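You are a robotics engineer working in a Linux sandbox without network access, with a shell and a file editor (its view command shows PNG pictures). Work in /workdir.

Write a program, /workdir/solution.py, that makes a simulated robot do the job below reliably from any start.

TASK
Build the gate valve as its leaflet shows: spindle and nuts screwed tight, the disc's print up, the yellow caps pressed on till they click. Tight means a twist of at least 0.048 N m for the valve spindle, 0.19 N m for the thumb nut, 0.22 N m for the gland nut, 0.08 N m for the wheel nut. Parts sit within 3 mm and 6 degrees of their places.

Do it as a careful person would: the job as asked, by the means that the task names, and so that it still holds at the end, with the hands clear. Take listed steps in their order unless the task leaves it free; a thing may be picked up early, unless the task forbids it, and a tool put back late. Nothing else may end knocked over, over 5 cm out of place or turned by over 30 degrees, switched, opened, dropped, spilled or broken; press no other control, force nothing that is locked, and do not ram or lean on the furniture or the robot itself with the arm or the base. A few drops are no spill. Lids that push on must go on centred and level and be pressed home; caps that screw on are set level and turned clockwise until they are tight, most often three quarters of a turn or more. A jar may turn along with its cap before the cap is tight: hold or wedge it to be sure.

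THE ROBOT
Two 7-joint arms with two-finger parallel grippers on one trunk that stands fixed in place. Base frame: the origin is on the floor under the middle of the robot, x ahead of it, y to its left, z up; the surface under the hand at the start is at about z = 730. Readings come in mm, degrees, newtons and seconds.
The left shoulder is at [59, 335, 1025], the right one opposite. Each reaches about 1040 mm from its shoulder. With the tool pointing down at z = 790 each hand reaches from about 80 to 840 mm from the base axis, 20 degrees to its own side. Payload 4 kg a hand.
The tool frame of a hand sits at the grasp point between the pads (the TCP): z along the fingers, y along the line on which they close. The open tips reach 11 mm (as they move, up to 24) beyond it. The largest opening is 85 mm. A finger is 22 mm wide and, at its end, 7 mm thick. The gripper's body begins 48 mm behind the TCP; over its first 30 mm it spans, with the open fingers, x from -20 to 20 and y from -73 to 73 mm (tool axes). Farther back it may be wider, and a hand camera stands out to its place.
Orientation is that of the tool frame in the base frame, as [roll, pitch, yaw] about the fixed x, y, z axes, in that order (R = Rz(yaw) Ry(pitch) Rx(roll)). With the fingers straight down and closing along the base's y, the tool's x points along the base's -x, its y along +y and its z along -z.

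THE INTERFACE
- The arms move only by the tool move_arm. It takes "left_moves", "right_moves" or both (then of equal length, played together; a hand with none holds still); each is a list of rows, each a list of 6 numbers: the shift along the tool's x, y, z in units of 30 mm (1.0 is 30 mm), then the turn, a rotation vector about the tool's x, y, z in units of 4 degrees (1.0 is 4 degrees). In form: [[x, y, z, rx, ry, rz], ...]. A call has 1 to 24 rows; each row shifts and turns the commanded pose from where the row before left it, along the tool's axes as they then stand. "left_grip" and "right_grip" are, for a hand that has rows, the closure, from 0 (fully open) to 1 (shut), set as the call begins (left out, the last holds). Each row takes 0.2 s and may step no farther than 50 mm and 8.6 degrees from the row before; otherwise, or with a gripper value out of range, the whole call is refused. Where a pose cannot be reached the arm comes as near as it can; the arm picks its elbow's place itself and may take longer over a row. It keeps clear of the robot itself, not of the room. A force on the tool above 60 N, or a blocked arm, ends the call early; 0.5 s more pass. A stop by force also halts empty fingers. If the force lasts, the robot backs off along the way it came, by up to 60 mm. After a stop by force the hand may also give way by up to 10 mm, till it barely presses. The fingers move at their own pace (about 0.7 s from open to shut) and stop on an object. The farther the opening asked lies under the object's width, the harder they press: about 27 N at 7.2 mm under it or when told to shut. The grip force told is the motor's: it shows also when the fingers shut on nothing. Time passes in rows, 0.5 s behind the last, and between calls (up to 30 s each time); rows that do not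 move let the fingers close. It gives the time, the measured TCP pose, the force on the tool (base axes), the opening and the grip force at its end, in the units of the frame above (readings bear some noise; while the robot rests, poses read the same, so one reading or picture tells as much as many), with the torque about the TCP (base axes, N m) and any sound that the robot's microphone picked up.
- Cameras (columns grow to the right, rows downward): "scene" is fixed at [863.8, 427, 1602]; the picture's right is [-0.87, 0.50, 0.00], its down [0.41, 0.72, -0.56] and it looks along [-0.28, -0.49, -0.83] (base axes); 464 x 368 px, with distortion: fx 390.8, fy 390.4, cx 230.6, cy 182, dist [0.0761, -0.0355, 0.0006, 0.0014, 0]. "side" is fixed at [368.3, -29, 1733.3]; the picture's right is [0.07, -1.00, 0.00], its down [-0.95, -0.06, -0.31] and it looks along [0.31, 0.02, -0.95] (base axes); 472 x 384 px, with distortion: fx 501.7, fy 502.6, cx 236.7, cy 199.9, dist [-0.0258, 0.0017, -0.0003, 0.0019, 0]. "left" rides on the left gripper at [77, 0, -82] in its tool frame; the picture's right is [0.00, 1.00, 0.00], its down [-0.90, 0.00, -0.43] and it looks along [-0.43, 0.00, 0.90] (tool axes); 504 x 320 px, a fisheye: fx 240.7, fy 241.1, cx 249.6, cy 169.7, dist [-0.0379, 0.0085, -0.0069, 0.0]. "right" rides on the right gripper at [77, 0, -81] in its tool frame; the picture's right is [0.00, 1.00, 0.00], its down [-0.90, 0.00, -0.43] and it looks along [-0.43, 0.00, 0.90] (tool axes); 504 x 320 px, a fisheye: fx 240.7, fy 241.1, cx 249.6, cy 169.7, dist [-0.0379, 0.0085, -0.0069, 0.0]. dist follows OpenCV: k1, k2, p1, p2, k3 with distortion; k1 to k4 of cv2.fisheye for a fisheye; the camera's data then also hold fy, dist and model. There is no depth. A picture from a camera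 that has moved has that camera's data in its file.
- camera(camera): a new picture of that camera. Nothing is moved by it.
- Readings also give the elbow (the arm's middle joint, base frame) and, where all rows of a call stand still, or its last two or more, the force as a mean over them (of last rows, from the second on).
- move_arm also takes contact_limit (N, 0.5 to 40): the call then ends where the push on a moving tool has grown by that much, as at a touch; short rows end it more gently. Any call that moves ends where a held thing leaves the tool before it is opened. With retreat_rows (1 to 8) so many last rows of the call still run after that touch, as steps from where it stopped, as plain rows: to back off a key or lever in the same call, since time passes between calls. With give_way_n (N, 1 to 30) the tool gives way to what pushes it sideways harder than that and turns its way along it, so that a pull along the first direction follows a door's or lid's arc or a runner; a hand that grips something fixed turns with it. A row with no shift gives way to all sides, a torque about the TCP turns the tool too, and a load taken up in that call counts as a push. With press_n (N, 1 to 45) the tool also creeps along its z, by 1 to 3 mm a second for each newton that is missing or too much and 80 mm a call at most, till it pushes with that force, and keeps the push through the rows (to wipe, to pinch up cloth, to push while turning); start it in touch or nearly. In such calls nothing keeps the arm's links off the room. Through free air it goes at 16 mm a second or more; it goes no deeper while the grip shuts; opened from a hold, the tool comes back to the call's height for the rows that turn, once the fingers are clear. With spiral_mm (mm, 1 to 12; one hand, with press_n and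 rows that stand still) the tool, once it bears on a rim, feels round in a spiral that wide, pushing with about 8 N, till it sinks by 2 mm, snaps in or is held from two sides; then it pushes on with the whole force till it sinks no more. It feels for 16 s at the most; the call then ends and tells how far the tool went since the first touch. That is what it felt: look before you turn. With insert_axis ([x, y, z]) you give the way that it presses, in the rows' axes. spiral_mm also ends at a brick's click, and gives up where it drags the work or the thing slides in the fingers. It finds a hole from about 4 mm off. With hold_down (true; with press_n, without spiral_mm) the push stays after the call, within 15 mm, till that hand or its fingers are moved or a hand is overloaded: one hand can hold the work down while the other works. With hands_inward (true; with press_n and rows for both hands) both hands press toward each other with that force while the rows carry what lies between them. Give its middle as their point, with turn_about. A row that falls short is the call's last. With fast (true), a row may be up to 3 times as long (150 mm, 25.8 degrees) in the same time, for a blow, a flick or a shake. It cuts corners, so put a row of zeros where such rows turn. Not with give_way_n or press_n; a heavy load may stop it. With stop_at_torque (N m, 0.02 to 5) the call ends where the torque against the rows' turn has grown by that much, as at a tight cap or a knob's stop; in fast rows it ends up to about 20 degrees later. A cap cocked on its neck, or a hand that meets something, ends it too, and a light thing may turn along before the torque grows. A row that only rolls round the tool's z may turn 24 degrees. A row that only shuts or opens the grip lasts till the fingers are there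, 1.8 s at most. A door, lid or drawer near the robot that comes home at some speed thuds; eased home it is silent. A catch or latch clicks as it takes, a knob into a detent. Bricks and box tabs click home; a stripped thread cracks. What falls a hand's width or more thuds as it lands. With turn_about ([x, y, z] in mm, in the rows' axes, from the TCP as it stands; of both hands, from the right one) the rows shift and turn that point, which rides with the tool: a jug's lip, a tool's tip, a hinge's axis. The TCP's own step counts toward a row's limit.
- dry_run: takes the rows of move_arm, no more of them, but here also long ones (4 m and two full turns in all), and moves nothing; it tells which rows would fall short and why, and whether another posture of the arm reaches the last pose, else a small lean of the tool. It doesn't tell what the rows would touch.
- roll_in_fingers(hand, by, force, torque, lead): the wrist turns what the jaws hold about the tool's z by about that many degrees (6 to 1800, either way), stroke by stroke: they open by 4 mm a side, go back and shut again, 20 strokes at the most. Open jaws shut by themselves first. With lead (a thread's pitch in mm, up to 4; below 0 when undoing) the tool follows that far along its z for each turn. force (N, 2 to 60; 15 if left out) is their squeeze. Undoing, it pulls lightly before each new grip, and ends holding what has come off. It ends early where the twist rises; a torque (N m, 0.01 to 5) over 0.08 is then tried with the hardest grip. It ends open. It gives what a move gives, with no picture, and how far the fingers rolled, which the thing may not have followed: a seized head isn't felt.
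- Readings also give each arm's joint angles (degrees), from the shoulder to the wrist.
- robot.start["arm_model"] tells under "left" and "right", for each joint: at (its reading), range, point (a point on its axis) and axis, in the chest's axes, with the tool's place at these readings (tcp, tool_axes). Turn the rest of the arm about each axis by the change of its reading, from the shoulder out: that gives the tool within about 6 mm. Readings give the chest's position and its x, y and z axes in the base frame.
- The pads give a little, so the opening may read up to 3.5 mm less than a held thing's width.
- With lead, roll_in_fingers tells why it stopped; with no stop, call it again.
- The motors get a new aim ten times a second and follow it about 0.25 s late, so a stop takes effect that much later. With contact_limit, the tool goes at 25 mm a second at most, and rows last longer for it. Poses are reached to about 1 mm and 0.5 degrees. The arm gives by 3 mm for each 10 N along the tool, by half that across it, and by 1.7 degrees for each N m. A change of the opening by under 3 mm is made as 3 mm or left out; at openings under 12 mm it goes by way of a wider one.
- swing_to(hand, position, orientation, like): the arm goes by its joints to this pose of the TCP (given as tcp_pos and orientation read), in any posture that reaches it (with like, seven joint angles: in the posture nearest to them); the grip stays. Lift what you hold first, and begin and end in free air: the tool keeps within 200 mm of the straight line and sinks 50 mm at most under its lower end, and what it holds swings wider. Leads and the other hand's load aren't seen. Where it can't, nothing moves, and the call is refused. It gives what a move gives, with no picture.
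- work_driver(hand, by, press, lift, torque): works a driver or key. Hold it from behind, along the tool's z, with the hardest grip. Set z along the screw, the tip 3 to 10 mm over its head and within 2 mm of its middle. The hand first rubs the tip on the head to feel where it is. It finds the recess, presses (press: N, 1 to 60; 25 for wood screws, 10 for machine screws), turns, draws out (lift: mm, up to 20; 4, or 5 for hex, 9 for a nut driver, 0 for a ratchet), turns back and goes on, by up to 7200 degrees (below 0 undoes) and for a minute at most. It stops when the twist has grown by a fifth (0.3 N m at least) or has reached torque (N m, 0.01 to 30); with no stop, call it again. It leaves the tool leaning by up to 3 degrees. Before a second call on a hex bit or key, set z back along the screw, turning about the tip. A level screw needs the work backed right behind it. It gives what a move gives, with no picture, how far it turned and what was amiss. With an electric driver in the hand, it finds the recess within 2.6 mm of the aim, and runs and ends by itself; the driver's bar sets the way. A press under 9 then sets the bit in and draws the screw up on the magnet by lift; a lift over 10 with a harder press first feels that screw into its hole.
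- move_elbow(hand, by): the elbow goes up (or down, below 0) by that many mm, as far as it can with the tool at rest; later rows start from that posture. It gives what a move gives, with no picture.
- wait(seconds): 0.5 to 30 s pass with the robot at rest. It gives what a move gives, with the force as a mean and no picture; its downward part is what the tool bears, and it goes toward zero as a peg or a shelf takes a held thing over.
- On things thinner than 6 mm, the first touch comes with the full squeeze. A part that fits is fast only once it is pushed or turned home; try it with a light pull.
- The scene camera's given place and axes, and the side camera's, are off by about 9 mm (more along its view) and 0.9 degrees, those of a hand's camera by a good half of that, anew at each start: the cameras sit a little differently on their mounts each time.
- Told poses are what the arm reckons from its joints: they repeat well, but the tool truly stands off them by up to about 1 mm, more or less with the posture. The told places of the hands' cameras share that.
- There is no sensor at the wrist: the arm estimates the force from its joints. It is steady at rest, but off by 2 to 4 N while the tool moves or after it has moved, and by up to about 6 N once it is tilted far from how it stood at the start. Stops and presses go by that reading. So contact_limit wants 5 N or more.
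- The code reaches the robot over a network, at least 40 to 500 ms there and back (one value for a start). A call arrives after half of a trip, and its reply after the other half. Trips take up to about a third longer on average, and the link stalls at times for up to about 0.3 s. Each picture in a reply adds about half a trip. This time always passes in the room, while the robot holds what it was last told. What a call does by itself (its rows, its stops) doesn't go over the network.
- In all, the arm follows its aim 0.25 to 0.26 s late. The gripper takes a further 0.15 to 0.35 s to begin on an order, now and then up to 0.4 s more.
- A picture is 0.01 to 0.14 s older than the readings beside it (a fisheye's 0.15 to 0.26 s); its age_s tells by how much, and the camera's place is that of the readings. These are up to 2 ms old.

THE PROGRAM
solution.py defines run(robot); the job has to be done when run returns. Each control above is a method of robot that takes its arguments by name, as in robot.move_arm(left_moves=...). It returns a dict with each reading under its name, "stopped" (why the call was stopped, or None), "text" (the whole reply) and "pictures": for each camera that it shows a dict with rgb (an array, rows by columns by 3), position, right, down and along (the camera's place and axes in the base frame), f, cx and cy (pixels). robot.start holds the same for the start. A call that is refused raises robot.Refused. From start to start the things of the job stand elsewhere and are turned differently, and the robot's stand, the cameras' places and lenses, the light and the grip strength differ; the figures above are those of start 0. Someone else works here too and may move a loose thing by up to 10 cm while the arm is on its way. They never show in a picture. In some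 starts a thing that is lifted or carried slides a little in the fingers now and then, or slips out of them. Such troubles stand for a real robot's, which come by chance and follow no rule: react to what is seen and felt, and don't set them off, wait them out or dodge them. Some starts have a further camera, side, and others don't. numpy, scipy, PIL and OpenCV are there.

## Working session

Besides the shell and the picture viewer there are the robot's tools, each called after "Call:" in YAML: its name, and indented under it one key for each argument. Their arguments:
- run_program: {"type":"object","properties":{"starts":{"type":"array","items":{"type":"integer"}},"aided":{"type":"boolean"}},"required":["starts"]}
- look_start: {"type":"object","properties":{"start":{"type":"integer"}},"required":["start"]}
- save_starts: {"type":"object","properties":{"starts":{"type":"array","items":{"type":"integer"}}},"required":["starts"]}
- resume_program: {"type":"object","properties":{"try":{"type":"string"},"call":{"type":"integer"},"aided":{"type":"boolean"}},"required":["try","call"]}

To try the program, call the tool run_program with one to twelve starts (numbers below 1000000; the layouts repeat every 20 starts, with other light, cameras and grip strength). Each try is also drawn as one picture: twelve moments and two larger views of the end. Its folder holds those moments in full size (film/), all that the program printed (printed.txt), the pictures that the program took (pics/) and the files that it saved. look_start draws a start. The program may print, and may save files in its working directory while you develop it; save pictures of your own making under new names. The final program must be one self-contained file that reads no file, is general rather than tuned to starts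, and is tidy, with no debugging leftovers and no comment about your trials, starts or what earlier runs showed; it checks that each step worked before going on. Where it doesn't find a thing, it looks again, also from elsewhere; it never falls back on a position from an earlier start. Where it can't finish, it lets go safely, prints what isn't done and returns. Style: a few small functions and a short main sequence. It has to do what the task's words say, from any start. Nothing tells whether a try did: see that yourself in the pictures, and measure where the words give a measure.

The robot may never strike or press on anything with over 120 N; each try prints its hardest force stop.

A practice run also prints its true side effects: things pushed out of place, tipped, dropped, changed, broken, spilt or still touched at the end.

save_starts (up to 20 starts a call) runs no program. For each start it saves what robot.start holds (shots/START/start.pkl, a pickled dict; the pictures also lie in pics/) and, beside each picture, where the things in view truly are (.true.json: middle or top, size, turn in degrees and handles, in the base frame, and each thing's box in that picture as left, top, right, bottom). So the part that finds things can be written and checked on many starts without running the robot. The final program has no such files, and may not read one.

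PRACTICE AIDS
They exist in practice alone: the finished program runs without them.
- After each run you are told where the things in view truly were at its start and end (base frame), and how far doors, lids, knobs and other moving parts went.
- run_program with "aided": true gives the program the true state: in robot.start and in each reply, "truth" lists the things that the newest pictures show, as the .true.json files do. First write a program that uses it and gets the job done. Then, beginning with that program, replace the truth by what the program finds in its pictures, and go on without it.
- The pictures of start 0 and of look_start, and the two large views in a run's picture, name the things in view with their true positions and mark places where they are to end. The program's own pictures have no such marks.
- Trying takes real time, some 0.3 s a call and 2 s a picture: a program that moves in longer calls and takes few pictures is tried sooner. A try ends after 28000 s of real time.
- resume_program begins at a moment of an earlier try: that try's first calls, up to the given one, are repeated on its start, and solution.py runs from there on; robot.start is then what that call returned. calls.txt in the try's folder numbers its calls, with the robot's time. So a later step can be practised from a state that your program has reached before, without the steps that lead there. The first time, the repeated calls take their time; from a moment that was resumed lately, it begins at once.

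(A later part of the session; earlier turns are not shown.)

```bash
cd /workdir; sed -n '/==== 8 /,/==== 9/p' runs/043_start81/trace.txt | cut -c1-130; echo; sed -n '/==== 8 /,/==== 9/p' runs/043_start89/trace.txt | cut -c1-130 | head -30; echo; sed -n '/==== 18 /,$p' runs/043_start89/trace.txt | cut -c1-130; echo; sed -n '/==== 4 /,/==== 5/p' runs/043_start80/trace.txt | cut -c1-130; echo;  sed -n '/==== 2 /,/==== 3/p' runs/043_start85/trace.txt | cut -c1-130
```

```text
#426 t939 ==== 8 thumb nut 2
#433 t955 search see_place v433 d[-0.6  0.   0.   0. ] s0.65
#433 t955 bright_spot v433 d[0. 0.] c45
#433 t955 place thumb nut 2 [ 757.53 -250.04  748.     -0.56]
#438 t966 search approach v438 d[ 0.55 -0.16  0.    0.  ] s0.94
#442 t971 PRINT the fingers missed the thumb nut 2; trying again
#448 t981 search see_place v448 d[-1.2  0.8  0.   0. ] s0.65
#448 t981 bright_spot v448 d[ 0.2 -0.2] c48
#448 t981 place thumb nut 2 [ 758.07 -250.2   748.     -0.56]
#453 t990 search approach v453 d[-2.66 -4.15  0.    0.  ] s0.13
#457 t995 place thumb nut 2 [ 689.35 -237.66  748.      0.  ]
#462 t1003 search approach v462 d[-0.21 -0.58  0.    0.  ] s0.94
#467 t1010 fetch thumb nut 2 w24.9 h20 point[-11.38   0.    26.4 ] later90
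#468 t1012 PRINT the thumb nut 2 slipped out of the fingers; trying again
#474 t1022 search see_place v474 d[-1.32  0.24  0.    0.  ] s0.73
#474 t1022 bright_spot v474 d[0.4 0.2] c41
#474 t1022 place thumb nut 2 [ 689.14 -238.24  748.      0.  ]
#479 t1031 search approach v479 d[-6.69 -5.    0.    0.  ] s0.08
#483 t1037 place thumb nut 2 [643.61 -13.11 730.     0.  ]
#488 t1045 search approach v488 d[1.03 0.48 0.   0.  ] s0.63
#512 t1076 PRINT the thumb nut 2 was not found standing within reach; trying again
#518 t1086 search see_place v518 d[-1.34 -0.2   0.    0.  ] s0.88
#518 t1086 bright_spot v518 d[0.8 0.2] c46
#518 t1086 place thumb nut 2 [ 689.14 -238.24  748.      0.  ]
#523 t1096 search approach v523 d[-6.54 -4.26  0.    0.  ] s0.12
#527 t1102 place thumb nut 2 [643.75 -12.92 730.     0.  ]
#532 t1109 search approach v532 d[ 1.15 -0.01  0.    0.  ] s0.63
#556 t1140 PRINT the thumb nut 2 was not found standing within reach; trying again
#562 t1148 search see_place v562 d[-0.92 -0.07  0.    0.  ] s0.85
#562 t1148 bright_spot v562 d[0.2 0.2] c46
#562 t1148 place thumb nut 2 [ 689.14 -238.24  748.      0.  ]
#567 t1158 search approach v567 d[ 0.35 -4.31  0.    0.  ] s0.08
#571 t1164 place thumb nut 2 [643.74 -12.95 730.     0.  ]
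#576 t1172 search approach v576 d[ 0.89 -0.36  0.    0.  ] s0.60
#600 t1205 PRINT the thumb nut 2 was not found standing within reach; trying again
#606 t1213 search see_place v606 d[-1.19  0.44  0.    0.  ] s0.65
#606 t1213 bright_spot v606 d[0.2 0. ] c45
#606 t1213 place thumb nut 2 [ 689.14 -238.24  748.      0.  ]
#611 t1223 search approach v611 d[ 0.89 -4.27  0.    0.  ] s0.10
#615 t1228 place thumb nut 2 [643.85 -13.03 730.     0.  ]
#620 t1236 search approach v620 d[ 0.7  -0.03  0.    0.  ] s0.60
#644 t1267 place thumb nut 2 [ 570.69 -102.48  730.      0.  ]
#649 t1275 search approach v649 d[-1.49 -2.03  0.    0.  ] s0.46
#649 t1275 PRINT the thumb nut 2 was not found standing within reach
#651 t1279 PRINT FAILED thumb nut 2 the thumb nut 2 could not be put on
#653 t1282 ==== 9 cap 1

#426 t1021 ==== 8 thumb nut 2
#433 t1036 search see_place v433 d[ 0.06 -0.58  0.    0.  ] s0.62
#433 t1036 bright_spot v433 d[ 0.2 -0.4] c71
#433 t1036 place thumb nut 2 [ 752.25 -270.15  748.     -8.34]
#438 t1047 search approach v438 d[-0.6  -0.19  0.    0.  ] s0.98
#442 t1053 PRINT the fingers missed the thumb nut 2; trying again
#448 t1064 search see_place v448 d[-1.07 -0.96  0.    0.  ] s0.69
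#448 t1064 bright_spot v448 d[0.6 0. ] c62
#448 t1064 place thumb nut 2 [ 751.65 -270.34  748.     -8.34]
#453 t1074 search approach v453 d[ 2.11 -4.7   0.    0.  ] s0.13
#477 t1106 place thumb nut 2 [ 684.93 -269.14  748.      0.  ]
#482 t1115 search approach v482 d[-0.   -0.18  0.    0.  ] s0.96
#487 t1123 fetch thumb nut 2 w24.8 h20 point[-11.67  -0.    26.42] later90
#489 t1125 fit v489 d[0.08 0.64 0.   0.  ] s0.92
#493 t1135 fit v493 d[-0.03  0.01  0.    0.  ] s0.95
#496 t1140 lower descend z841.0 (-0.0) xy[ 0.14 -0.13] F[2.1 1.  0.1]
#497 t1142 lower descend z829.6 (+2.1) xy[ 0.18 -0.63] F[2.5 0.5 2.8]
#556 t1334 lower touch z835.8 (+3.1) xy[0.34 0.25] F[-0.2 -0.9  7.3]
#557 t1336 touch -0.2 
#582 t1435 ==== 9 cap 1

#933 t2132 ==== 18 wheel nut
#937 t2140 search see_place v937 d[-0.52 -0.77  0.    0.  ] s0.98
#937 t2140 bright_spot v937 d[ 0.  -0.2] c48
#937 t2140 place wheel nut [ 635.58 -307.62  748.     -8.34]
#942 t2149 search approach v942 d[-0.37 -0.58  0.    0.  ] s1.00
#947 t2157 fetch wheel nut w19.6 h45 point[-12.41  -0.    27.49] later90
#949 t2160 fit v949 d[0.68 1.4  0.   0.  ] s0.41
#949 t2160 search see_in_hand v949 d[0.67 1.43 0.   0.  ] s0.41
#950 t2161 PRINT the wheel nut slipped out of the fingers; trying again
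#956 t2170 search see_place v956 d[-0.48 -0.68  0.    0.  ] s0.98
#956 t2170 bright_spot v956 d[0. 0.] c58
#956 t2170 place wheel nut [ 635.21 -308.2   748.     -8.34]
#961 t2179 search approach v961 d[-3.52 -8.24  0.    0.  ] s0.17
#965 t2186 place wheel nut [615.82 -83.52 730.     0.  ]
#970 t2196 search approach v970 d[0.07 0.34 0.   0.  ] s1.00
#975 t2204 fetch wheel nut w19.6 h20 point[-12.59  -0.    26.74] later90
#977 t2205 fit v977 d[-0.05  0.79  0.    0.  ] s0.94
#981 t2212 fit v981 d[-0.03 -0.15  0.    0.  ] s0.83
#984 t2217 lower descend z918.8 (-0.2) xy[ 0.1  -0.32] F[ 0.9 -1.2 -0.4]
#985 t2218 lower descend z917.0 (+2.0) xy[ 0.17 -0.47] F[-1.2 -2.9  3. ]
#1034 t2402 lower touch z922.6 (+2.8) xy[0.07 0.26] F[0.5 0.7 5.9]
#1035 t2403 touch -0.4 

#239 t516 ==== 4 bonnet
#252 t542 search see_place v252 d[-0.67 -0.15  0.    0.  ] s0.92
#254 t544 bright_spot v254 d[0.8 0.4] c80
#258 t548 place bonnet [620.61  31.85 730.    13.97]
#263 t558 search approach v263 d[-7.37 -4.85  0.   -6.23] s0.13
#279 t588 PRINT the bonnet was not found standing within reach; trying again
#294 t619 search see_place v294 d[-0.43 -0.51  0.    0.  ] s0.89
#296 t620 bright_spot v296 d[0.8 0.6] c83
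#300 t625 place bonnet [558.55  67.86 730.    13.27]
#305 t634 search approach v305 d[-0.23  0.05  0.    0.06] s0.84
#310 t641 fetch bonnet w25.5 h-14 point[-41.2    0.    64.77] later-27
#312 t642 fit_tipped v312 d[ 1.67 -1.59 -1.9  -0.38] tip1.9 s0.95
#316 t648 fit_tipped v316 d[ 2.58 -0.49  0.1  -2.03] tip2.9 s0.85
#319 t653 lower descend z921.0 (+2.0) xy[0.71 0.3 ] F[ 1.   0.7 -3.6]
#320 t655 lower descend z901.3 (+0.8) xy[1.11 0.  ] F[ 0.7  0.8 -3.1]
#321 t655 fit_tipped v321 d[-0.29 -0.29 -0.5   0.34] tip0.4 s0.86
#324 t661 lower descend z894.6 (+2.1) xy[ 0.4  -0.35] F[ 0.4  0.6 -3.8]
#327 t665 lower ease_in z890.3 (+0.3) xy[-0.47 -0.44] F[ 0.5  0.4 -4.7]
#328 t666 lower descend z893.8 (+1.3) xy[-0.38 -0.33] F[ 0.3  0.8 -4.8]
#329 t670 lower descend z849.6 (+0.6) xy[-1.33 -0.26] F[ 0.6  1.4 -4.7]
#330 t670 fit_tipped v330 d[ 0.43  0.26  0.46 -1.43] tip0.1 s0.88
#333 t674 lower descend z841.2 (+0.2) xy[-1.11  0.29] F[ 1.1  0.9 -4.6]
#334 t677 lower descend z810.6 (+2.1) xy[-0.33  0.35] F[ 0.3  2.  -1.7]
#337 t680 search check_seat v337 d[-0.12 -0.44  0.   -0.  ] s0.87
#337 t680 ==== 5 washer 1

#154 t393 ==== 2 gasket
#158 t402 search see_place v158 d[-0.49 -0.26  0.    0.  ] s0.86
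#158 t402 place gasket [625.52 314.23 757.   -30.31]
#163 t416 search approach v163 d[-0.02  0.1   0.    0.03] s0.92
#168 t425 fetch gasket w58.0 h60 point[-6.83 -0.   16.23] later-90
#170 t427 fit_tipped v170 d[-0.17 -0.29  0.68 -0.44] tip-0.5 s0.99
#174 t438 fit_tipped v174 d[0.05 0.09 0.15 0.24] tip0.1 s0.97
#177 t443 lower descend z842.0 (+1.0) xy[-0.41 -0.39] F[ 0.3 -5.3  1.2]
#178 t445 lower descend z835.7 (-0.3) xy[0.02 0.41] F[ 1.8 -3.3  0.9]
#179 t445 fit_tipped v179 d[ 0.02 -0.54 -1.25  0.07] tip14.3 s0.93
#179 t445 PRINT the gasket has tipped in the fingers; trying again
#184 t464 lower put_back z758.0 (+2.0) xy[0.34 0.17] F[-1.8 -1.2  5.3]
#190 t478 search see_place v190 d[-0.42  0.11  0.    0.  ] s0.88
#190 t478 place gasket [625.49 314.32 757.   -30.29]
#195 t492 search approach v195 d[ 1.    0.31  0.   -0.29] s0.94
#200 t501 fetch gasket w58.0 h59 point[-6.92 -0.   16.17] later-90
#202 t504 fit_tipped v202 d[-0.08 -0.2   0.69  0.13] tip-0.6 s0.98
#206 t515 fit_tipped v206 d[0.08 0.11 0.35 0.09] tip-0.1 s0.95
#209 t520 lower descend z841.2 (+0.2) xy[-0.15 -1.04] F[-1.3 -4.  -0.5]
#210 t521 lower descend z836.3 (+0.3) xy[-0.25 -1.17] F[-0.9 -4.2 -0.1]
#211 t521 fit_tipped v211 d[ 0.04 -0.2  -0.81  0.03] tip4.9 s0.87
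#211 t521 PRINT the gasket has tipped in the fingers; trying again
#216 t542 lower put_back z758.4 (+2.4) xy[ 0.37 -0.35] F[-2.1 -2.9  5.5]
#222 t557 search see_place v222 d[-0.52 -0.03  0.    0.  ] s0.88
#222 t557 place gasket [626.49 314.63 757.   -30.58]
#227 t571 search approach v227 d[ 0.72 -0.2   0.    0.17] s0.96
#232 t581 fetch gasket w58.0 h59 point[-7.04  0.   15.68] later-90
#234 t584 fit_tipped v234 d[-0.09 -0.23  0.41  0.09] tip-0.3 s0.97
#238 t595 fit_tipped v238 d[ 0.12 -0.01  0.36  0.16] tip-0.2 s0.97
#241 t600 lower descend z840.9 (-0.1) xy[-0.28 -0.73] F[ 0.6 -3.8  0. ]
#242 t602 lower descend z836.6 (+0.6) xy[-0.26 -0.83] F[ 0.4 -4.3  0.1]
#243 t602 fit_tipped v243 d[ 0.03  0.14 -0.   -0.04] tip-2.6 s0.88
#246 t604 search check_seat v246 d[-1.36 -0.38  0.   -0.07] s0.78
#246 t604 ==== 3 thrust washer
```

```bash
cd /workdir; wc -l src/*.py; cat src/a_geom.py src/b_parts.py
```

```text
   88 src/a_geom.py
   54 src/b_parts.py
  173 src/c_vision.py
  162 src/d_arm.py
   89 src/e_find.py
  185 src/f_skills.py
  210 src/g_steps.py
  961 total
"""Builds the gate valve of the leaflet.

The hand cameras find every part by fitting its edges, and are calibrated on the same edges at the start.
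The valve stands beyond the reach of an upright hand, so the hands lean forward by just so much that each
camera looks straight down on what its fingers hold. Units: mm, degrees, newtons. A pose is (x, y, z, yaw).
"""
from contextlib import suppress
from dataclasses import dataclass
from itertools import islice

import cv2
import numpy as np
from scipy.optimize import least_squares
from scipy.spatial.transform import Rotation

TABLE, PLATE_TOP, TRAY_TOP = 730.0, 738.0, 748.0
STUD_TOP, NECK_TOP, SPINDLE_TOP = 846.0, 875.5, 924.0
STUD_Y = 54.0                                 # from the spindle to either stud
LEAN = 38.0                                   # of the tool, from the vertical
UP = np.array([0.0, 0.0, 1.0])


class Trouble(Exception):
    """A step that could not be done."""


class Slipped(Trouble):
    """A part has left the fingers."""


# ---------------------------------------------------------------- shapes

def rz(angle):
    return Rotation.from_euler('z', angle, degrees=True).as_matrix()


def wrap(angle, period, middle=0.0):
    return (angle - middle + period / 2) % period - period / 2 + middle


def attitude(heading, lean=LEAN):
    """The tool's axes when it leans toward this heading, with the camera on top."""
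    return rz(heading) @ Rotation.from_euler('y', -lean, degrees=True).as_matrix() @ np.diag([1.0, -1, -1])


def arc(radius, z, y=0.0, start=0.0, end=360.0, count=None):
    """Outlines are rows of a point and the edge's direction there."""
    count = count or int(np.clip(3 * radius, 16, 40))
    a = np.radians(start + (np.arange(count) + 0.5) / count * (end - start))
    return np.c_[radius * np.cos(a), y + radius * np.sin(a), np.full(count, z), -np.sin(a), np.cos(a), np.zeros(count)]


def line(p, q, count):
    p, q = np.array(p, float), np.array(q, float)
    along = np.linspace(0.12, 0.88, count)[:, None]
    return np.c_[p + (q - p) * along, np.tile((q - p) / np.linalg.norm(q - p), (count, 1))]


def polygon(corners, z, count):
    return np.vstack([line((*p, z), (*q, z), count) for p, q in zip(corners, corners[1:] + corners[:1])])


def rectangle(half_x, half_y, z, count):
    return polygon([(half_x, half_y), (-half_x, half_y), (-half_x, -half_y), (half_x, -half_y)], z, count)


def placed(outline, pose):
    turn = rz(pose[3])
    return np.c_[outline[:, :3] @ turn.T + pose[:3], outline[:, 3:] @ turn.T]


def lozenge(z, hole=None, waist=29.1, end=15.0, stud=STUD_Y):
    """The outline that flange, gasket and bonnet share."""
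    a = np.arccos((waist - end) / stud)
    half = [arc(end, z, stud, 90 - np.degrees(a), 90 + np.degrees(a), 10)]
    for side in (1, -1):
        out = np.array([side * np.sin(a), np.cos(a), 0])
        half.append(line(out * waist + [0, 0, z], out * end + [0, stud, z], 10))
    if hole:
        half.append(arc(hole, z, stud, count=12))
    half = np.vstack(half)
    return np.vstack([half, placed(half, (0, 0, 0, 180))])


def ring(outer, inner, z):
    return np.vstack([arc(outer, z), arc(inner, z)])


# ---------------------------------------------------------------- the kit

@dataclass(eq=False)
class Part:
    """Heights count from the part's foot."""
    name: str
    outline: np.ndarray                       # its edges as seen from above
    width: float                              # between the pads
    height: float
    grip: float                               # the height at which it is held
    slot: tuple = None                        # its place on its tray: x, y and the height of its foot
    swing: float = 0.0                        # half the turn after which its outline repeats; 0 if that is round
    keyed: bool = False                       # whether its yaw on the valve matters
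    pose: np.ndarray = None                   # where it was last seen
    fell_at: np.ndarray = None                # where it last left the fingers


def wheel_outline():
    sixth = np.vstack([line((25.2, -11, 4.5), (25.2, 11, 4.5), 8),
                       line((2.1, 9, 4.5), (2.1, 17, 4.5), 3), line((-2.1, 9, 4.5), (-2.1, 17, 4.5), 3)])
    return np.vstack([placed(sixth, (0, 0, 0, yaw)) for yaw in range(0, 360, 60)])


BODY = np.vstack([lozenge(76, waist=29.4, end=15.3, stud=54.4), rectangle(20.5, 10, 76, 6), rectangle(50.2, 130.8, 5, 14)])
WEDGE, NECK, GLAND = ring(9.1, 6, 74), ring(12.5, 9.6, 65), ring(11.2, 5.3, 13)
GASKET, FLANGE = np.vstack([lozenge(3, 4.5), arc(20, 3)]), lozenge(9.5, 4.4)
WASHER, THUMB_NUT = ring(8.8, 4.5, 2), ring(12.2, 4.1, 14)
GLAND_NUT, WHEEL, DISC = ring(16.4, 6, 21), wheel_outline(), ring(13.8, 3.4, 2)
CAP = np.vstack([arc(7.5, 12), arc(4.1, 15)])
VALVE_HULL = np.vstack([rectangle(22, 130, 55, 16), lozenge(90), rectangle(12, 66, 124, 8), arc(29, 194)])
TRAY_RIMS = {'left': rectangle(124.7, 84.7, 0, 18), 'right': rectangle(109.7, 79.7, 0, 18)}


def make_kit():
    """The parts of each side."""
    left = [
        Part('wedge', WEDGE, 18.5, 74, 66, (81.5, 55, -0.5), keyed=True),
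        Part('spindle', np.vstack([arc(9, 28), arc(1.9, 118)]), 10, 118, 84, (85, -5, 0), keyed=True),
        Part('gasket', GASKET, 58, 3, 1.5, (-75, 0, 9), 90, True),
        Part('thrust washer', ring(10.9, 5.6, 3), 21.5, 3, 1.5, (85, -58, 8)),
        *[Part(f'packing ring {k}', ring(9, 5.8, 6), 18, 6, 3.5, (8, y, 6)) for k, y in ((1, -54), (2, 0), (3, 54))],
        Part('bonnet', np.vstack([FLANGE, NECK]), 25.5, 65, 58, None, 90, True)]
    right = [
        *[Part(f'washer {k}', WASHER, 18, 2, 1.2, (x, 54, 8)) for k, x in ((1, 30), (2, 85))],
        *[Part(f'thumb nut {k}', THUMB_NUT, 25, 14, 9, (x, 0, 0)) for k, x in ((1, 30), (2, 85))],
        *[Part(f'cap {k}', CAP, 15, 15, 9, (x, -54, 0)) for k, x in ((1, 30), (2, 85))],
        Part('gland', GLAND, 23, 13, 12, (-25, 54, 0)),
        Part('gland nut', GLAND_NUT, 34, 21, 14, (-80, 30, 0)),
        Part('disc', DISC, 28, 2, 1.2, (-25, 0, 8)),
        Part('wheel nut', arc(9.7, 12), 20, 12, 9, (-25, -54, 0)),
        Part('handwheel', WHEEL, 52, 9, 7.4, None, 30, True)]
    return {'left': left, 'right': right}
```

```bash
cd /workdir; cat src/c_vision.py src/d_arm.py
```

```text
# ---------------------------------------------------------------- seeing

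class View:
    """A hand camera's picture. `mount` is the camera's error on its mount: a shift and a rotation vector."""

    def __init__(self, picture, camera_in_tool, opening, mount):
        self.lens = picture
        self.rgb = picture['rgb'].astype(np.float32)
        self.told = np.array(picture['position'], float), np.array([picture[k] for k in ('right', 'down', 'along')])
        self.tool_axes = self.told[1].T @ camera_in_tool[1]
        self.tcp = self.told[0] - self.tool_axes @ camera_in_tool[0]
        self.remount(mount)
        self.clear = self.clear_of_fingers(opening)

    def remount(self, mount):
        position, axes = self.told
        self.position = position + mount[:3] @ axes
        self.axes = Rotation.from_rotvec(mount[3:], degrees=True).as_matrix().T @ axes

    def project(self, points):
        p = (points - self.position) @ self.axes.T
        r = np.maximum(np.hypot(p[:, 0], p[:, 1]), 1e-9)
        angle, lens = np.minimum(np.arctan2(r, p[:, 2]), 1.4), self.lens
        scale = angle * np.polyval([*lens['dist'][::-1], 1], angle ** 2) / r
        return np.c_[lens['f'] * p[:, 0] * scale + lens['cx'], lens['fy'] * p[:, 1] * scale + lens['cy']]

    def clear_of_fingers(self, opening):
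        """The mask of the pixels that show the room."""
        mask = np.zeros(self.rgb.shape[:2], np.uint8)
        cv2.circle(mask, (int(self.lens['cx']), int(self.lens['cy'])), int(self.lens['f']), 1, -1)
        y, tip = opening / 2, finger_tip(opening)
        pad = [(y, tip), (y + 7.5, tip), (y, tip - 38), (y + 14, tip - 38)]
        links = [(y, tip - 38), (y + 16, tip - 30), (y + 36, tip - 48), (70, -65), (70, -90), (0, -90), (0, -45)]
        for side in (1, -1):
            for section, half in ((pad, 11.0), (links, 15.0)):
                corners = np.array([(x, side * b, c) for b, c in section for x in (half, -half)])
                pixels = self.project(corners @ self.tool_axes.T + self.tcp)
                cv2.fillConvexPoly(mask, cv2.convexHull(pixels.round().astype(np.int32)), 0)
        return cv2.erode(mask, np.ones((5, 5)), borderValue=0)

    def sample(self, pixels, image=None):
        pixels = pixels.astype(np.float32)
        if image is None:
            return cv2.remap(self.rgb, pixels[..., 0], pixels[..., 1], cv2.INTER_CUBIC)
        return cv2.remap(image, pixels[..., 0], pixels[..., 1], cv2.INTER_NEAREST)

    def edges(self, outline, reach):
        """For each outline point the picture's edge within reach: pixel, normal, distance, weight, in sight."""
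        at = self.project(outline[:, :3])
        along = self.project(outline[:, :3] + 0.1 * outline[:, 3:]) - at
        along /= np.linalg.norm(along, axis=1, keepdims=True) + 1e-12
        normal = along[:, ::-1] * [1, -1]
        steps = np.arange(-reach - 1.0, reach + 1.01, 0.25)
        rays = at[:, None] + normal[:, None] * steps[:, None]
        profile = sum(self.sample(rays + k * along[:, None]) for k in (-0.8, 0, 0.8)) / 3
        slope, steps = np.linalg.norm(profile[:, 6:] - profile[:, :-6], axis=2), steps[3:-3]
        peak = (slope[:, 1:-1] >= slope[:, :-2]) & (slope[:, 1:-1] > slope[:, 2:])
        best = (peak * slope[:, 1:-1] * np.exp(-(steps[1:-1] / reach) ** 2)).argmax(1)
        rows = np.arange(len(at))
        before, top, after = (slope[rows, best + k] for k in range(3))
        distance = steps[best + 1] + 0.125 * (before - after) / np.minimum(before - 2 * top + after, -1e-6)
        in_sight = self.sample(at[None], self.clear)[0] > 0
        weight = np.minimum(top / 50, 1) * (top > 12) * peak[rows, best] * in_sight
        distance = np.where(weight > 0, distance, 0)
        return at + normal * distance[:, None], normal, distance, weight, in_sight

    def support(self, outline, least=None):
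        """The share of the outline that the picture bears out; 0 if little of it is in sight."""
        _, _, distance, weight, in_sight = self.edges(outline, 2.0)
        return ((weight > 0) & (abs(distance) < 0.9)).sum() / max(in_sight.sum(), least or len(outline) / 2)

    def strength(self, outline):
        """Like the support, but faint and displaced edges count for less."""
        _, _, distance, weight, in_sight = self.edges(outline, 2.0)
        return (weight * np.exp(-(distance / 0.6) ** 2)).sum() / max(in_sight.sum(), len(outline) / 2)

    def plan(self, centre, cells, step, z):
        """The pixels of a square grid on the level z."""
        x, y = np.meshgrid(*[c + step * np.arange(-cells, cells + 1) for c in centre[:2]], indexing='ij')
        return self.project(np.c_[x.ravel(), y.ravel(), np.full(x.size, z)]).reshape(*x.shape, 2)

    def edge_field(self, centre, cells, step, z):
        """Edge directions on the level z, seen from above, as complex numbers of the doubled angle."""
        pixels = self.plan(centre, cells, step, z)
        plan = self.sample(pixels)
        field = ((cv2.Sobel(plan, -1, 0, 1) + 1j * cv2.Sobel(plan, -1, 1, 0)) ** 2).sum(2)
        field *= self.sample(pixels, self.clear) / (abs(field) + 70.0 ** 2)
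        return cv2.GaussianBlur(field.real, (0, 0), 0.9) + 1j * cv2.GaussianBlur(field.imag, (0, 0), 0.9)


def finger_tip(opening):
    return np.sqrt(57.5 ** 2 - (opening / 2 - 5.7) ** 2) - 33


def adjust(scene, start, reaches):
    """Moves the parameters till the (view, outline) pairs of scene(parameters) lie on the pictures' edges."""
    def misses(x):
        return np.concatenate([((view.project(outline[:, :3]) - pixel) * normal).sum(1) * weight
                               for (view, outline), (pixel, normal, _, weight, _) in zip(scene(x), found)]
                              + [0.03 * (x - start)])
    start = np.array(start, float)
    x = start
    for reach in reaches:
        found = [view.edges(outline, reach) for view, outline in scene(x)]
        x = x + least_squares(lambda d: misses(x + d), 0 * x, loss='cauchy', f_scale=max(0.3, reach / 6), max_nfev=6).x
    return x


def fit(views, outline, pose, free='xyw', reaches=(4, 2.5, 1.5)):
    """Refines a pose in x, y, z or yaw (w). Gives it with its support."""
    chosen = np.eye(4)[['xyzw'.index(k) for k in free]]
    change = adjust(lambda d: [(v, placed(outline, pose + d @ chosen)) for v in views], np.zeros(len(free)), reaches)
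    pose = pose + change @ chosen
    return pose, np.mean([v.support(placed(outline, pose)) for v in views])


def fit_tipped(view, part, pose):
    """Refines the pose of a held part that may have tipped about the line between the pads.
    Gives it with that angle and its support."""
    def scene(change):
        tip = Rotation.from_rotvec(change[4] * view.tool_axes[:, 1], degrees=True).as_matrix()
        outline = placed(np.vstack([part.outline, np.zeros(6)]), (0, 0, -part.grip, pose[3] + change[3]))
        return np.c_[outline[:, :3] @ tip.T + pose[:3] + change[:3] + part.grip * UP, outline[:, 3:] @ tip.T]
    fits = [adjust(lambda x: [(view, scene(x)[:-1])], [0, 0, 0, 0, angle], (8, 5, 3, 2, 1.5)) for angle in range(-12, 13, 6)]
    best = max(fits, key=lambda x: view.strength(scene(x)[:-1]))
    return np.r_[scene(best)[-1, :3], pose[3] + best[3]], best[4], view.support(scene(best)[:-1])


def candidates(view, outline, pose, reach, swing, count):
    """Likely poses within reach and swing of this one, each with its support."""
    pose = np.array(pose, float)
    step = 1.2 * np.linalg.norm(view.position - pose[:3] - outline[:, 2].mean() * UP) / view.lens['f']
    size = np.hypot(outline[:, 0], outline[:, 1]).max()
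    span, margin = int(reach / step) + 1, int(size / step) + 2
    levels = (outline[:, 2] / 4).round()
    fields = {k: view.edge_field(pose, span + margin, step, pose[2] + outline[levels == k, 2].mean())
              for k in set(levels)}
    yaws = pose[3] + np.linspace(-swing, swing, 2 * int(np.ceil(np.radians(swing) * size / step / 2)) + 1)
    scores = np.zeros((len(yaws), 2 * span + 1, 2 * span + 1), np.float32)
    for score, yaw in zip(scores, yaws):
        for level, (x, y, _, tx, ty, _) in zip(levels, placed(outline, (0, 0, 0, yaw))):
            i, j = margin + round(x / step), margin + round(y / step)
            score -= (fields[level][i:i + 2 * span + 1, j:j + 2 * span + 1] * complex(tx, -ty) ** 2).real
    results = []
    for _ in range(count):
        k, i, j = np.unravel_index(scores.argmax(), scores.shape)
        guess = np.array([pose[0] + (i - span) * step, pose[1] + (j - span) * step, pose[2], yaws[k]])
        results.append(fit([view], outline, guess, 'xyw' if swing else 'xy', (3, 2, 1.5)))
        scores[:, max(i - 3, 0):i + 4, max(j - 3, 0):j + 4] = -np.inf
    return results


def search(view, outline, pose, reach, swing=0.0):
    """The best of them that has stayed within reach."""
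    return max(((found, support * (abs(found - pose) < np.array([reach, reach, 0, swing]) + 2).all())
                for found, support in candidates(view, outline, pose, reach, swing, 3)), key=lambda result: result[1])


def bright_spot(view, near, radius, reach, step=0.2):
    """The flat, bright end of a chamfered rod within reach of a point, and its contrast all round."""
    cells = int((reach + radius + 1) / step)
    grey = view.sample(view.plan(near, cells, step, near[2])).mean(2)

    def around(r):
        shifts = (arc(r, 0, count=12)[:, :2] / step).round().astype(int)
        return np.array([np.roll(grey, -shift, (0, 1)) for shift in shifts])
    contrast = np.sort(around(radius - 0.7) - around(radius + 0.7), axis=0)[:6].mean(0)
    offsets = step * (np.indices(grey.shape) - cells)
    contrast = cv2.GaussianBlur(contrast, (0, 0), 1.0) * (np.hypot(*offsets) < reach)
    i, j = np.unravel_index(contrast.argmax(), grey.shape)
    return np.r_[near[:2] + offsets[:, i, j], near[2]], contrast[i, j]


# ---------------------------------------------------------------- moving

POSTURE = [30, 35, 10, 90, 0, 20, 0]          # joint angles with the elbow up and the wrist unwound
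STILL = [[0.0] * 6]
CRUISE = 985.0                                # a height well over the finished valve
CORNER = 6.7                                  # how far the pads' lowest corner is under the pinch point


def pinch_at(width):
    """The point between the pads, in the tool frame, that holds a part."""
    return np.array([-6.0, 0.0, finger_tip(width) - 4.6])


class Arm:
    """One arm, steered by a point of its tool, with its camera and what it has measured in its own readings."""

    def __init__(self, robot, side, parts):
        self.robot, self.side, self.sign = robot, side, 1 if side == 'left' else -1
        self.read(robot.start)
        self.aim = self.tcp, self.axes
        self.point, self.lean, self.parked = pinch_at(20), LEAN, False
        self.load, self.taken_at = None, 0.0        # the part in the fingers, and the heading at which it was taken
        self.parts, self.tray, self.posts, self.valve = parts, None, [], None
        self.mount, self.camera_places = np.zeros(6), []
        self.note_camera(robot.start['pictures'][side])

    def read(self, reply):
        self.reply = reply
        self.tcp, self.opening = np.array(reply[self.side + '_tcp_pos']), reply[self.side + '_gripper_width']
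        self.axes = Rotation.from_euler('xyz', reply[self.side + '_orientation'], degrees=True).as_matrix()

    @property
    def at(self):
        return self.tcp + self.axes @ self.point

    @property
    def heading(self):
        return np.degrees(np.arctan2(self.axes[0, 1], -self.axes[1, 1]))

    def on_valve(self, y, z):
        return np.r_[(self.valve[:3] + rz(self.valve[3]) @ [0, y, 0])[:2], z, self.valve[3]]

    def rows_to(self, goal, axes=None, pace=45.0, turn_pace=8.4):
        """The rows that take the point straight to the goal, at so many mm and degrees a row."""
        tcp, begin = self.aim
        start, goal = tcp + begin @ self.point, np.array(goal[:3], float)
        turn = np.zeros(3) if axes is None else Rotation.from_matrix(begin.T @ axes).as_rotvec(degrees=True)
        count = int(np.ceil(max(np.linalg.norm(goal - start) / pace, np.linalg.norm(turn) / turn_pace, 1)))
        rows = []
        for share in np.arange(1, count + 1) / count:
            axes = begin @ Rotation.from_rotvec(turn * share, degrees=True).as_matrix()
            tcp = start + (goal - start) * share - axes @ self.point
            rows.append([*((tcp - self.aim[0]) @ self.aim[1] / 30).tolist(), *(turn / count / 4).tolist()])
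            self.aim = tcp, axes
        return rows

    def play(self, rows, opening=None, **how):
        """Plays rows. Tells if a touch ended them."""
        if opening is not None:
            how[self.side + '_grip'] = float(np.clip(1 - opening / 85, 0, 1))
        self.parked, self.heard = False, ''
        for first in range(0, len(rows), 24):
            self.read(self.robot.move_arm(**{self.side + '_moves': rows[first:first + 24]}, **how))
            self.heard += self.reply['text'].partition('heard:')[2]
            if self.reply['stopped']:
                way = self.aim[1] @ rows[-1][:3]
                if 'contact_limit' in how and way.any():        # the aim stays on the rows' line
                    self.aim = self.aim[0] + way * (way @ (self.tcp - self.aim[0])) / (way @ way), self.aim[1]
                else:
                    self.settle(1.0)
                break
        self.check(may_stop='contact_limit' in how)
        return bool(self.reply['stopped'])

    def settle(self, trust=0.4):
        """Moves the reckoned aim toward the measured pose."""
        tcp, axes = self.aim
        trust = 1.0 if np.linalg.norm(self.tcp - tcp) > 2.5 else trust
        off = Rotation.from_matrix(self.axes @ axes.T).as_rotvec()
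        self.aim = tcp + trust * (self.tcp - tcp), Rotation.from_rotvec(trust * off).as_matrix() @ axes

    def check(self, may_stop=False):
        emptied = 'left the tool' in self.reply['text']
        if self.load and (emptied or self.opening < 2):
            lost, self.load = self.load, None
            lost.fell_at = self.at
            raise Slipped(f'the {lost.name} slipped out of the fingers')
        if self.reply['stopped'] and not (may_stop or emptied):
            raise Trouble(f'the {self.side} arm was stopped')

    def move(self, goal, heading=None, pace=45.0, **how):
        return self.play(self.rows_to(goal, None if heading is None else attitude(heading, self.lean), pace), **how)

    def trim(self, goal, heading=None):
        """Takes out the error that a free move to this goal has left."""
        self.settle(0.6)
        self.move(goal, heading)

    def grip(self, opening):
        if opening > self.opening:
            self.load, self.lean = None, LEAN
        self.play(STILL, opening)

    def lower(self, goal, pace=2.0, contact=9):
        """Goes down to the goal, or till something holds the hand up. Gives the height reached."""
        before = np.inf
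        while self.move(goal, pace=pace, contact_limit=contact) and self.at[2] < before - 1:
            before, pace = self.at[2], min(pace, 2.0)
        return self.at[2]

    def swing(self, goal, axes):
        """Goes through free air by the joints, which keeps the wrist from winding up."""
        tcp = np.array(goal, float) - axes @ self.point
        angles = Rotation.from_matrix(axes).as_euler('xyz', degrees=True)
        try:
            self.read(self.robot.swing_to(hand=self.side, position=tcp.tolist(), orientation=angles.tolist(), like=POSTURE))
        except self.robot.Refused:
            self.play(self.rows_to(goal, axes))
            return
        self.aim = (self.tcp, self.axes) if self.reply['stopped'] else (tcp, axes)
        self.check()

    def cross(self, goal, axes, height):
        rows = self.rows_to([*self.at[:2], height]) if self.at[2] < height - 10 else []
        self.play(rows + self.rows_to([*goal[:2], height], axes))
        self.settle()

    def travel(self, goal, heading, opening=None):
        """Goes up, across over everything, and down to the goal."""
        self.cross(goal, attitude(heading, self.lean), CRUISE)
        self.swing([*goal[:2], CRUISE], attitude(heading, self.lean))
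        self.play(self.rows_to(goal) + STILL, opening)
        self.settle()

    def park(self):
        if not self.parked:
            self.travel([520, self.sign * 340, CRUISE], 0)
            self.parked = True

    def note_camera(self, picture):
        """Keeps the median of the camera's told place in the tool frame: its position and its axes."""
        told = [picture['position'] - self.tcp] + [picture[k] for k in ('right', 'down', 'along')]
        self.camera_places.append(np.array(told) @ self.axes)
        place = np.median(self.camera_places, axis=0)
        self.camera_in_tool = place[0], place[1:]

    def look(self):
        picture = self.robot.camera(camera=self.side)['pictures'][self.side]
        self.note_camera(picture)
        return View(picture, self.camera_in_tool, self.opening, self.mount)

    def look_at(self, target, height, heading, lean):
        """A picture with the fingers at that height and the target clear of them."""
        axes = attitude(heading, lean)
        position, camera_axes = self.camera_in_tool
        sight, lens = axes @ (camera_axes[2] - 0.15 * camera_axes[1]), axes @ (position - self.point)
        goal = np.array(target[:3]) - lens + sight * (height + lens[2] - target[2]) / sight[2]
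        self.cross(goal, axes, max(height, SPINDLE_TOP + 21))
        self.play(self.rows_to(goal) + STILL)
        return self.look()
```

```bash
cd /workdir; cat src/e_find.py src/f_skills.py
```

```text
# ---------------------------------------------------------------- finding things

def tray_outline(arm):
    low = [placed(p.outline, (*p.slot, 0)) for p in arm.parts if p.slot and p.height < 30]
    return np.vstack([TRAY_RIMS[arm.side], *low])


def calibrate(arm, views, tray, valve):
    """Fits the camera's error on its mount, the tray and the valve to all views at once. Tells if they agree."""
    rim = tray_outline(arm)

    def poses(x):
        return tray + [x[6], x[7], 0, x[8]], valve + [x[9], x[10], 0, x[11]]

    def scene(x):
        both = np.vstack([placed(outline, pose) for outline, pose in zip((rim, BODY), poses(x))])
        for view in views:
            view.remount(x[:6])
        return [(view, both) for view in views]

    best = adjust(scene, np.r_[arm.mount, np.zeros(6)], (12, 8, 5, 3, 2, 1.5, 1.5))
    if min(view.support(outline, least=40) for view, outline in scene(best)) < 0.5:
        return False
    arm.mount, (arm.tray, arm.valve) = best[:6], poses(best)
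    return True


def survey(arm):
    """Finds this side's tray and the valve."""
    side = arm.sign
    arm.grip(50)
    for shift in (0, 40, -40):
        middle = (660 + shift, side * 265, TRAY_TOP, 0)
        views = [arm.look_at(middle, 980, shift / 2, 30)]
        tray = search(views[0], tray_outline(arm), middle, 150, 60)[0]
        views += [arm.look_at(tray, 895, side * 55, 25), arm.look_at(tray, 895, -side * 75, 35)]
        views.append(arm.look_at((740 + shift / 2, -20, TABLE + 40), 895, -side * 80, 45))
        views.append(arm.look_at((740 + shift / 2, -20, TABLE + 40), 895, side * 15, 30))
        valve = search(views[-1], BODY, (740, -20, TABLE, 0), 80, 15)[0]
        if calibrate(arm, views, tray, valve):
            break
    else:
        raise Trouble(f'the {arm.side} camera did not find its tray and the valve')
    for part in arm.parts:
        if part.slot:
            part.pose = arm.tray + [*rz(arm.tray[3]) @ part.slot, 0]
            arm.posts += [part.pose] * (part.slot[2] > 0)


def floor_under(arm, pose):
    """The height of what a loose part stands on there. None where the hand cannot get at it."""
    on_tray, on_valve = (abs((pose - base)[:3] @ rz(base[3]))[:2] for base in (arm.tray, arm.valve))
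    if (on_tray < TRAY_RIMS[arm.side][:, :2].max(0)).all():
        return TRAY_TOP
    if (on_valve < BODY[:, :2].max(0)).all():
        return PLATE_TOP if on_valve[0] > 25 else None
    return TABLE if 450 < pose[0] < 860 and -220 < arm.sign * pose[1] < 560 else None


def likely_places(arm, part):
    """Yields where a part may be: its last place, then what looks like it where it fell and all over this side."""
    spots = [place[:2] for place in (part.fell_at, part.pose) if place is not None]
    spots += [(600, arm.sign * 75 - 20), arm.tray[:2], (810, arm.sign * 130 - 20), (620, arm.sign * 400), (620, -arm.sign * 90)]
    taken = arm.posts + [p.pose for p in arm.parts if p is not part and p.pose is not None]
    if part.pose is not None:
        yield part.pose
    found = []
    for k, (x, y) in enumerate(spots):
        near_valve = np.hypot(x - arm.valve[0], y - arm.valve[1]) < 110
        arm.grip(60)
        view = arm.look_at((x, y, TABLE), 945 if near_valve else 885, arm.sign * (10 if k % 2 else -20), 25)
        found += [(view.strength(placed(part.outline, pose)), pose) for z in (TABLE, PLATE_TOP, TRAY_TOP)
                  for pose, _ in candidates(view, part.outline, (x, y, z, 0), 140, part.swing, 15)
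                  if floor_under(arm, pose) == z]
        for strength, pose in sorted(found, key=lambda result: -result[0]):
            if strength > (0.52 if k + 1 < len(spots) else 0.4) and all(np.hypot(*(pose - p)[:2]) > 10 for p in taken):
                taken.append(pose)
                yield pose


def square_yaw(view, pose):
    """Of the handwheel's three like yaws, the one along which the sides of its square hole lie."""
    def redder_at_sides(yaw):
        points = placed(arc(4.6, 9, start=-22.5, end=337.5, count=8), [*pose[:3], yaw])
        red, green, _ = view.sample(view.project(points[:, :3])[None])[0].T
        return (red - green)[::2].mean() - (red - green)[1::2].mean()
    return max(pose[3] + np.array([0, 60, 120]), key=redder_at_sides)


# ---------------------------------------------------------------- handling

def room(arm, part, pose, heading):
    """How far the open hand keeps from the other things when it takes a part there at this heading."""
    things = [(p.outline, p.pose) for p in arm.parts if p is not part and p.pose is not None]
    things += [(arc(5, 2), post) for post in arm.posts if np.hypot(*(post - pose)[:2]) > 8]
    things += [(TRAY_RIMS[arm.side], arm.tray), (VALVE_HULL, arm.valve)]
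    points = np.vstack([placed(*thing)[:, :3] for thing in things])
    ahead, aside, up = ((points - pose[:3] - max(part.grip - CORNER, 0) * UP) @ rz(heading)).T
    gaps = [abs(aside) - part.width / 2 - 15 - 0.3 * up, (0.8 * abs(ahead) - up) / 1.3, ahead - np.where(up < 100, 17, 40)]
    return min(np.max(gaps, axis=0).min(), 5)


def best_grip(arm, part, pose, headings):
    """The way to take a part that leaves the most room: the hand's heading now, and over the valve."""
    if part.keyed:
        ways = [(wrap(pose[3] + h, 180, -30 * arm.sign), h) for h in headings]
        ways.sort(key=lambda way: abs(way[0] + 30 * arm.sign))
    else:
        ways = [(-arm.sign * h, headings[0]) for h in (20, 45, -5, 70, 95, -30)]
    return max(ways, key=lambda way: room(arm, part, pose, way[0]))


def approach(arm, part, headings):
    """Brings the open hand over a part and sees it from close by."""
    for pose in islice(likely_places(arm, part), 10):
        heading = best_grip(arm, part, pose, headings)[0]
        if room(arm, part, pose, heading) < -10:
            continue
        hover = pose[:3] + UP * max(part.height + 16, 36)
        arm.travel(hover + 45 * UP, heading, part.width + 13)
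        arm.lower(hover, 5, 15)
        view = arm.look()
        seen, support = search(view, part.outline, pose, 7, min(part.swing, 10))
        if support > (0.55 if pose is part.pose and part.fell_at is None else 0.7):
            part.pose = np.r_[seen[:3], square_yaw(view, seen) if part.name == 'handwheel' else seen[3]]
            return
    raise Trouble(f'the {part.name} was not found standing within reach')


def fetch(arm, part, headings):
    """Takes a part and steers by its foot from then on. Gives the heading for the valve."""
    arm.point = pinch_at(part.width)
    approach(arm, part, headings)
    arm.taken_at, later = best_grip(arm, part, part.pose, headings)
    grip, floor = part.pose[:3] + UP * part.grip, floor_under(arm, part.pose) or TABLE
    if grip[2] < floor + CORNER - 1:            # lying flat: the pads' corners go right down to the floor
        grip[2] = floor + CORNER - 0.7
    arm.move([*grip[:2], arm.at[2]], arm.taken_at)
    arm.lower(grip + 5 * UP, 4, 12)
    if arm.lower(grip) > grip[2] + 3:
        raise Trouble(f'the fingers did not get down to the {part.name}')
    arm.grip(0)
    if abs(arm.opening - part.width) > 2:
        part.fell_at = part.pose
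        raise Trouble(f'the fingers missed the {part.name}')
    arm.point, arm.load = (part.pose[:3] - arm.tcp) @ arm.axes * [1, 0, 1], part
    arm.move(arm.at + UP * (14 if part.height < 70 else 36), pace=4)
    return later


def carry(arm, part):
    """Takes the load to the front of the valve, no higher than the parts still standing about demand."""
    height = TRAY_TOP + 15 + max(25, *(p.height * (p is not part) for p in arm.parts))
    front = [arm.valve[0] - 100, arm.valve[1] + 55 * arm.sign, height]
    arm.play(arm.rows_to([*arm.at[:2], height]) + arm.rows_to(front))
    arm.settle()


def see_in_hand(arm, heading, yaw, most_tip=7):
    """Measures how the load sits in the fingers, and leans the hand to level it.
    Corrects the heading that turns it to this yaw."""
    part = arm.load
    if abs(arm.opening - part.width) > 2.2:
        raise Trouble(f'the {part.name} has slid in the fingers')
    if part.name == 'spindle':
        return heading
    view = arm.look()
    expected = np.r_[view.tcp + view.tool_axes @ arm.point, yaw + arm.heading - heading]
    if part.swing == 90:
        pose, tip, support = fit_tipped(view, part, expected)
        arm.lean -= tip
        if support < 0.6 or abs(tip) > most_tip or abs(arm.lean - LEAN) > 8:
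            raise Trouble(f'the {part.name} has tipped in the fingers')
    else:
        pose, support = fit([view], part.outline, expected, 'xy', (3, 2, 1.5))
        if support < 0.6:
            pose, support = search(view, part.outline, expected, 9)
    if support < 0.6:
        return heading
    arm.point = (pose[:3] - view.tcp) @ view.tool_axes
    return heading - (pose - expected)[3]


def probes_for(part):
    """The shifts and turns with which a part that has caught is tried again."""
    def turns(*angles):
        return [(0, 0, sign * angle) for angle in angles for sign in (-1, 1)]
    aside = [(r * np.cos(a), r * np.sin(a), 0) for r in (1.2, 2.4, 4) for a in np.radians(range(0, 360, 60))]
    if part.swing == 90:
        return turns(1, 2) + aside[:6]
    return turns(2, 4) * part.keyed + aside + turns(*range(7, 47, 3)) * (part.name == 'handwheel')


def feel_down(arm, way, heading):
    """Lowers the load along a way: the gates where it has to find its way in, then its rest.
    Where it catches, it is eased and tried a little aside or turned. Gives the heading with which it went in."""
    def at(z, shift):
        return [np.interp(z, way[::-1, 2], way[::-1, k]) + shift[k] for k in (0, 1)] + [z]

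    def ease_in(z):
        for probe in probes_for(arm.load):
            arm.move(at(z + 2.5, probe), heading + probe[2])
            arm.trim(at(z + 2.5, probe), heading + probe[2])
            if arm.lower(at(z - 4.5, probe), 1) < z - 3:
                return probe
        raise Trouble(f'the {arm.load.name} does not go on')

    def descend(goal, pace, slack=2.0):
        nonlocal heading, shift
        while (z := arm.lower(at(goal, shift), pace)) > goal + slack:
            shift = ease_in(z)
            heading += shift[2]

    arm.travel(way[0, :3] + 8 * UP, heading)
    for gate in way[:-1, 2]:
        shift = (0, 0)
        if arm.at[2] > gate + 12:
            descend(gate + 3, 3)
        heading = see_in_hand(arm, heading, way[0, 3])
        arm.move(at(gate + 3, shift), heading)
        arm.trim(at(gate + 3, shift), heading)
        descend(gate - 5, 1)
    drop = way[-2, 2] - way[-1, 2]
    with suppress(Slipped):                   # from here it can only fall into its place
        descend(way[-1, 2] - 2, 3 if drop > 25 else 1.5, 2 + min(drop / 2, 5))
    return heading


def put_back(arm):
    """Frees the hand, setting what it holds down where it came from."""
    part = arm.load
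    if part:
        with suppress(Slipped):
            arm.move([*arm.at[:2], max(arm.at[2], SPINDLE_TOP + 10)], pace=5)
            arm.travel(part.pose[:3] + 40 * UP, arm.taken_at)
            arm.lower(part.pose[:3] - UP)
    arm.grip(min(max(arm.opening, 10) + 12, 85))
    arm.point = pinch_at(arm.opening)
    arm.move([*arm.at[:2], CRUISE])


def touch(arm, at, heading, gap=13, force=9):
    """Sets the fingertips down on a face, either side of the rod through it. Gives the height where they stop."""
    arm.point = np.array([-11, 0, finger_tip(gap)])
    arm.move(at[:3] + 12 * UP, heading)
    arm.trim(at[:3] + 12 * UP, heading)
    arm.grip(gap)
    height = arm.lower(at[:3] - UP * (1 + force / 4), 1, force)
    arm.move(arm.at + 12 * UP)
    return height


def right_spindle(arm):
    """Stands the spindle upright, which may lean while the bonnet is off, by pinching it from two sides."""
    centre = arm.on_valve(0, 897)
    arm.point = pinch_at(10)
    arm.travel(centre, -90, 45)
    for heading in (-90, 0):
        arm.move(centre, heading)
        arm.grip(0)
        if abs(arm.opening - 10) > 2.5:
            raise Trouble('the spindle is not felt in its place')
        arm.grip(36)


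def stroke(arm, part, centre, sweep, sink=0.0, slow=False):
    """Grips a part, turns it clockwise about its upright axis, lets go and turns back. Tells if the grip held."""
    pause, below = STILL * (4 if slow else 2), centre - sink * UP
    closing = arm.rows_to(centre, attitude(sweep[0])) + pause
    arm.play(closing + arm.rows_to(below, attitude(sweep[1]), turn_pace=2.5 if slow else 15), 0, fast=not slow)
    held = abs(arm.opening - part.width) < 2.5
    arm.play(pause + arm.rows_to(below, attitude(sweep[0]), turn_pace=21.5) + STILL, part.width + 9, fast=True)
    arm.settle(0.7)
    return held
```

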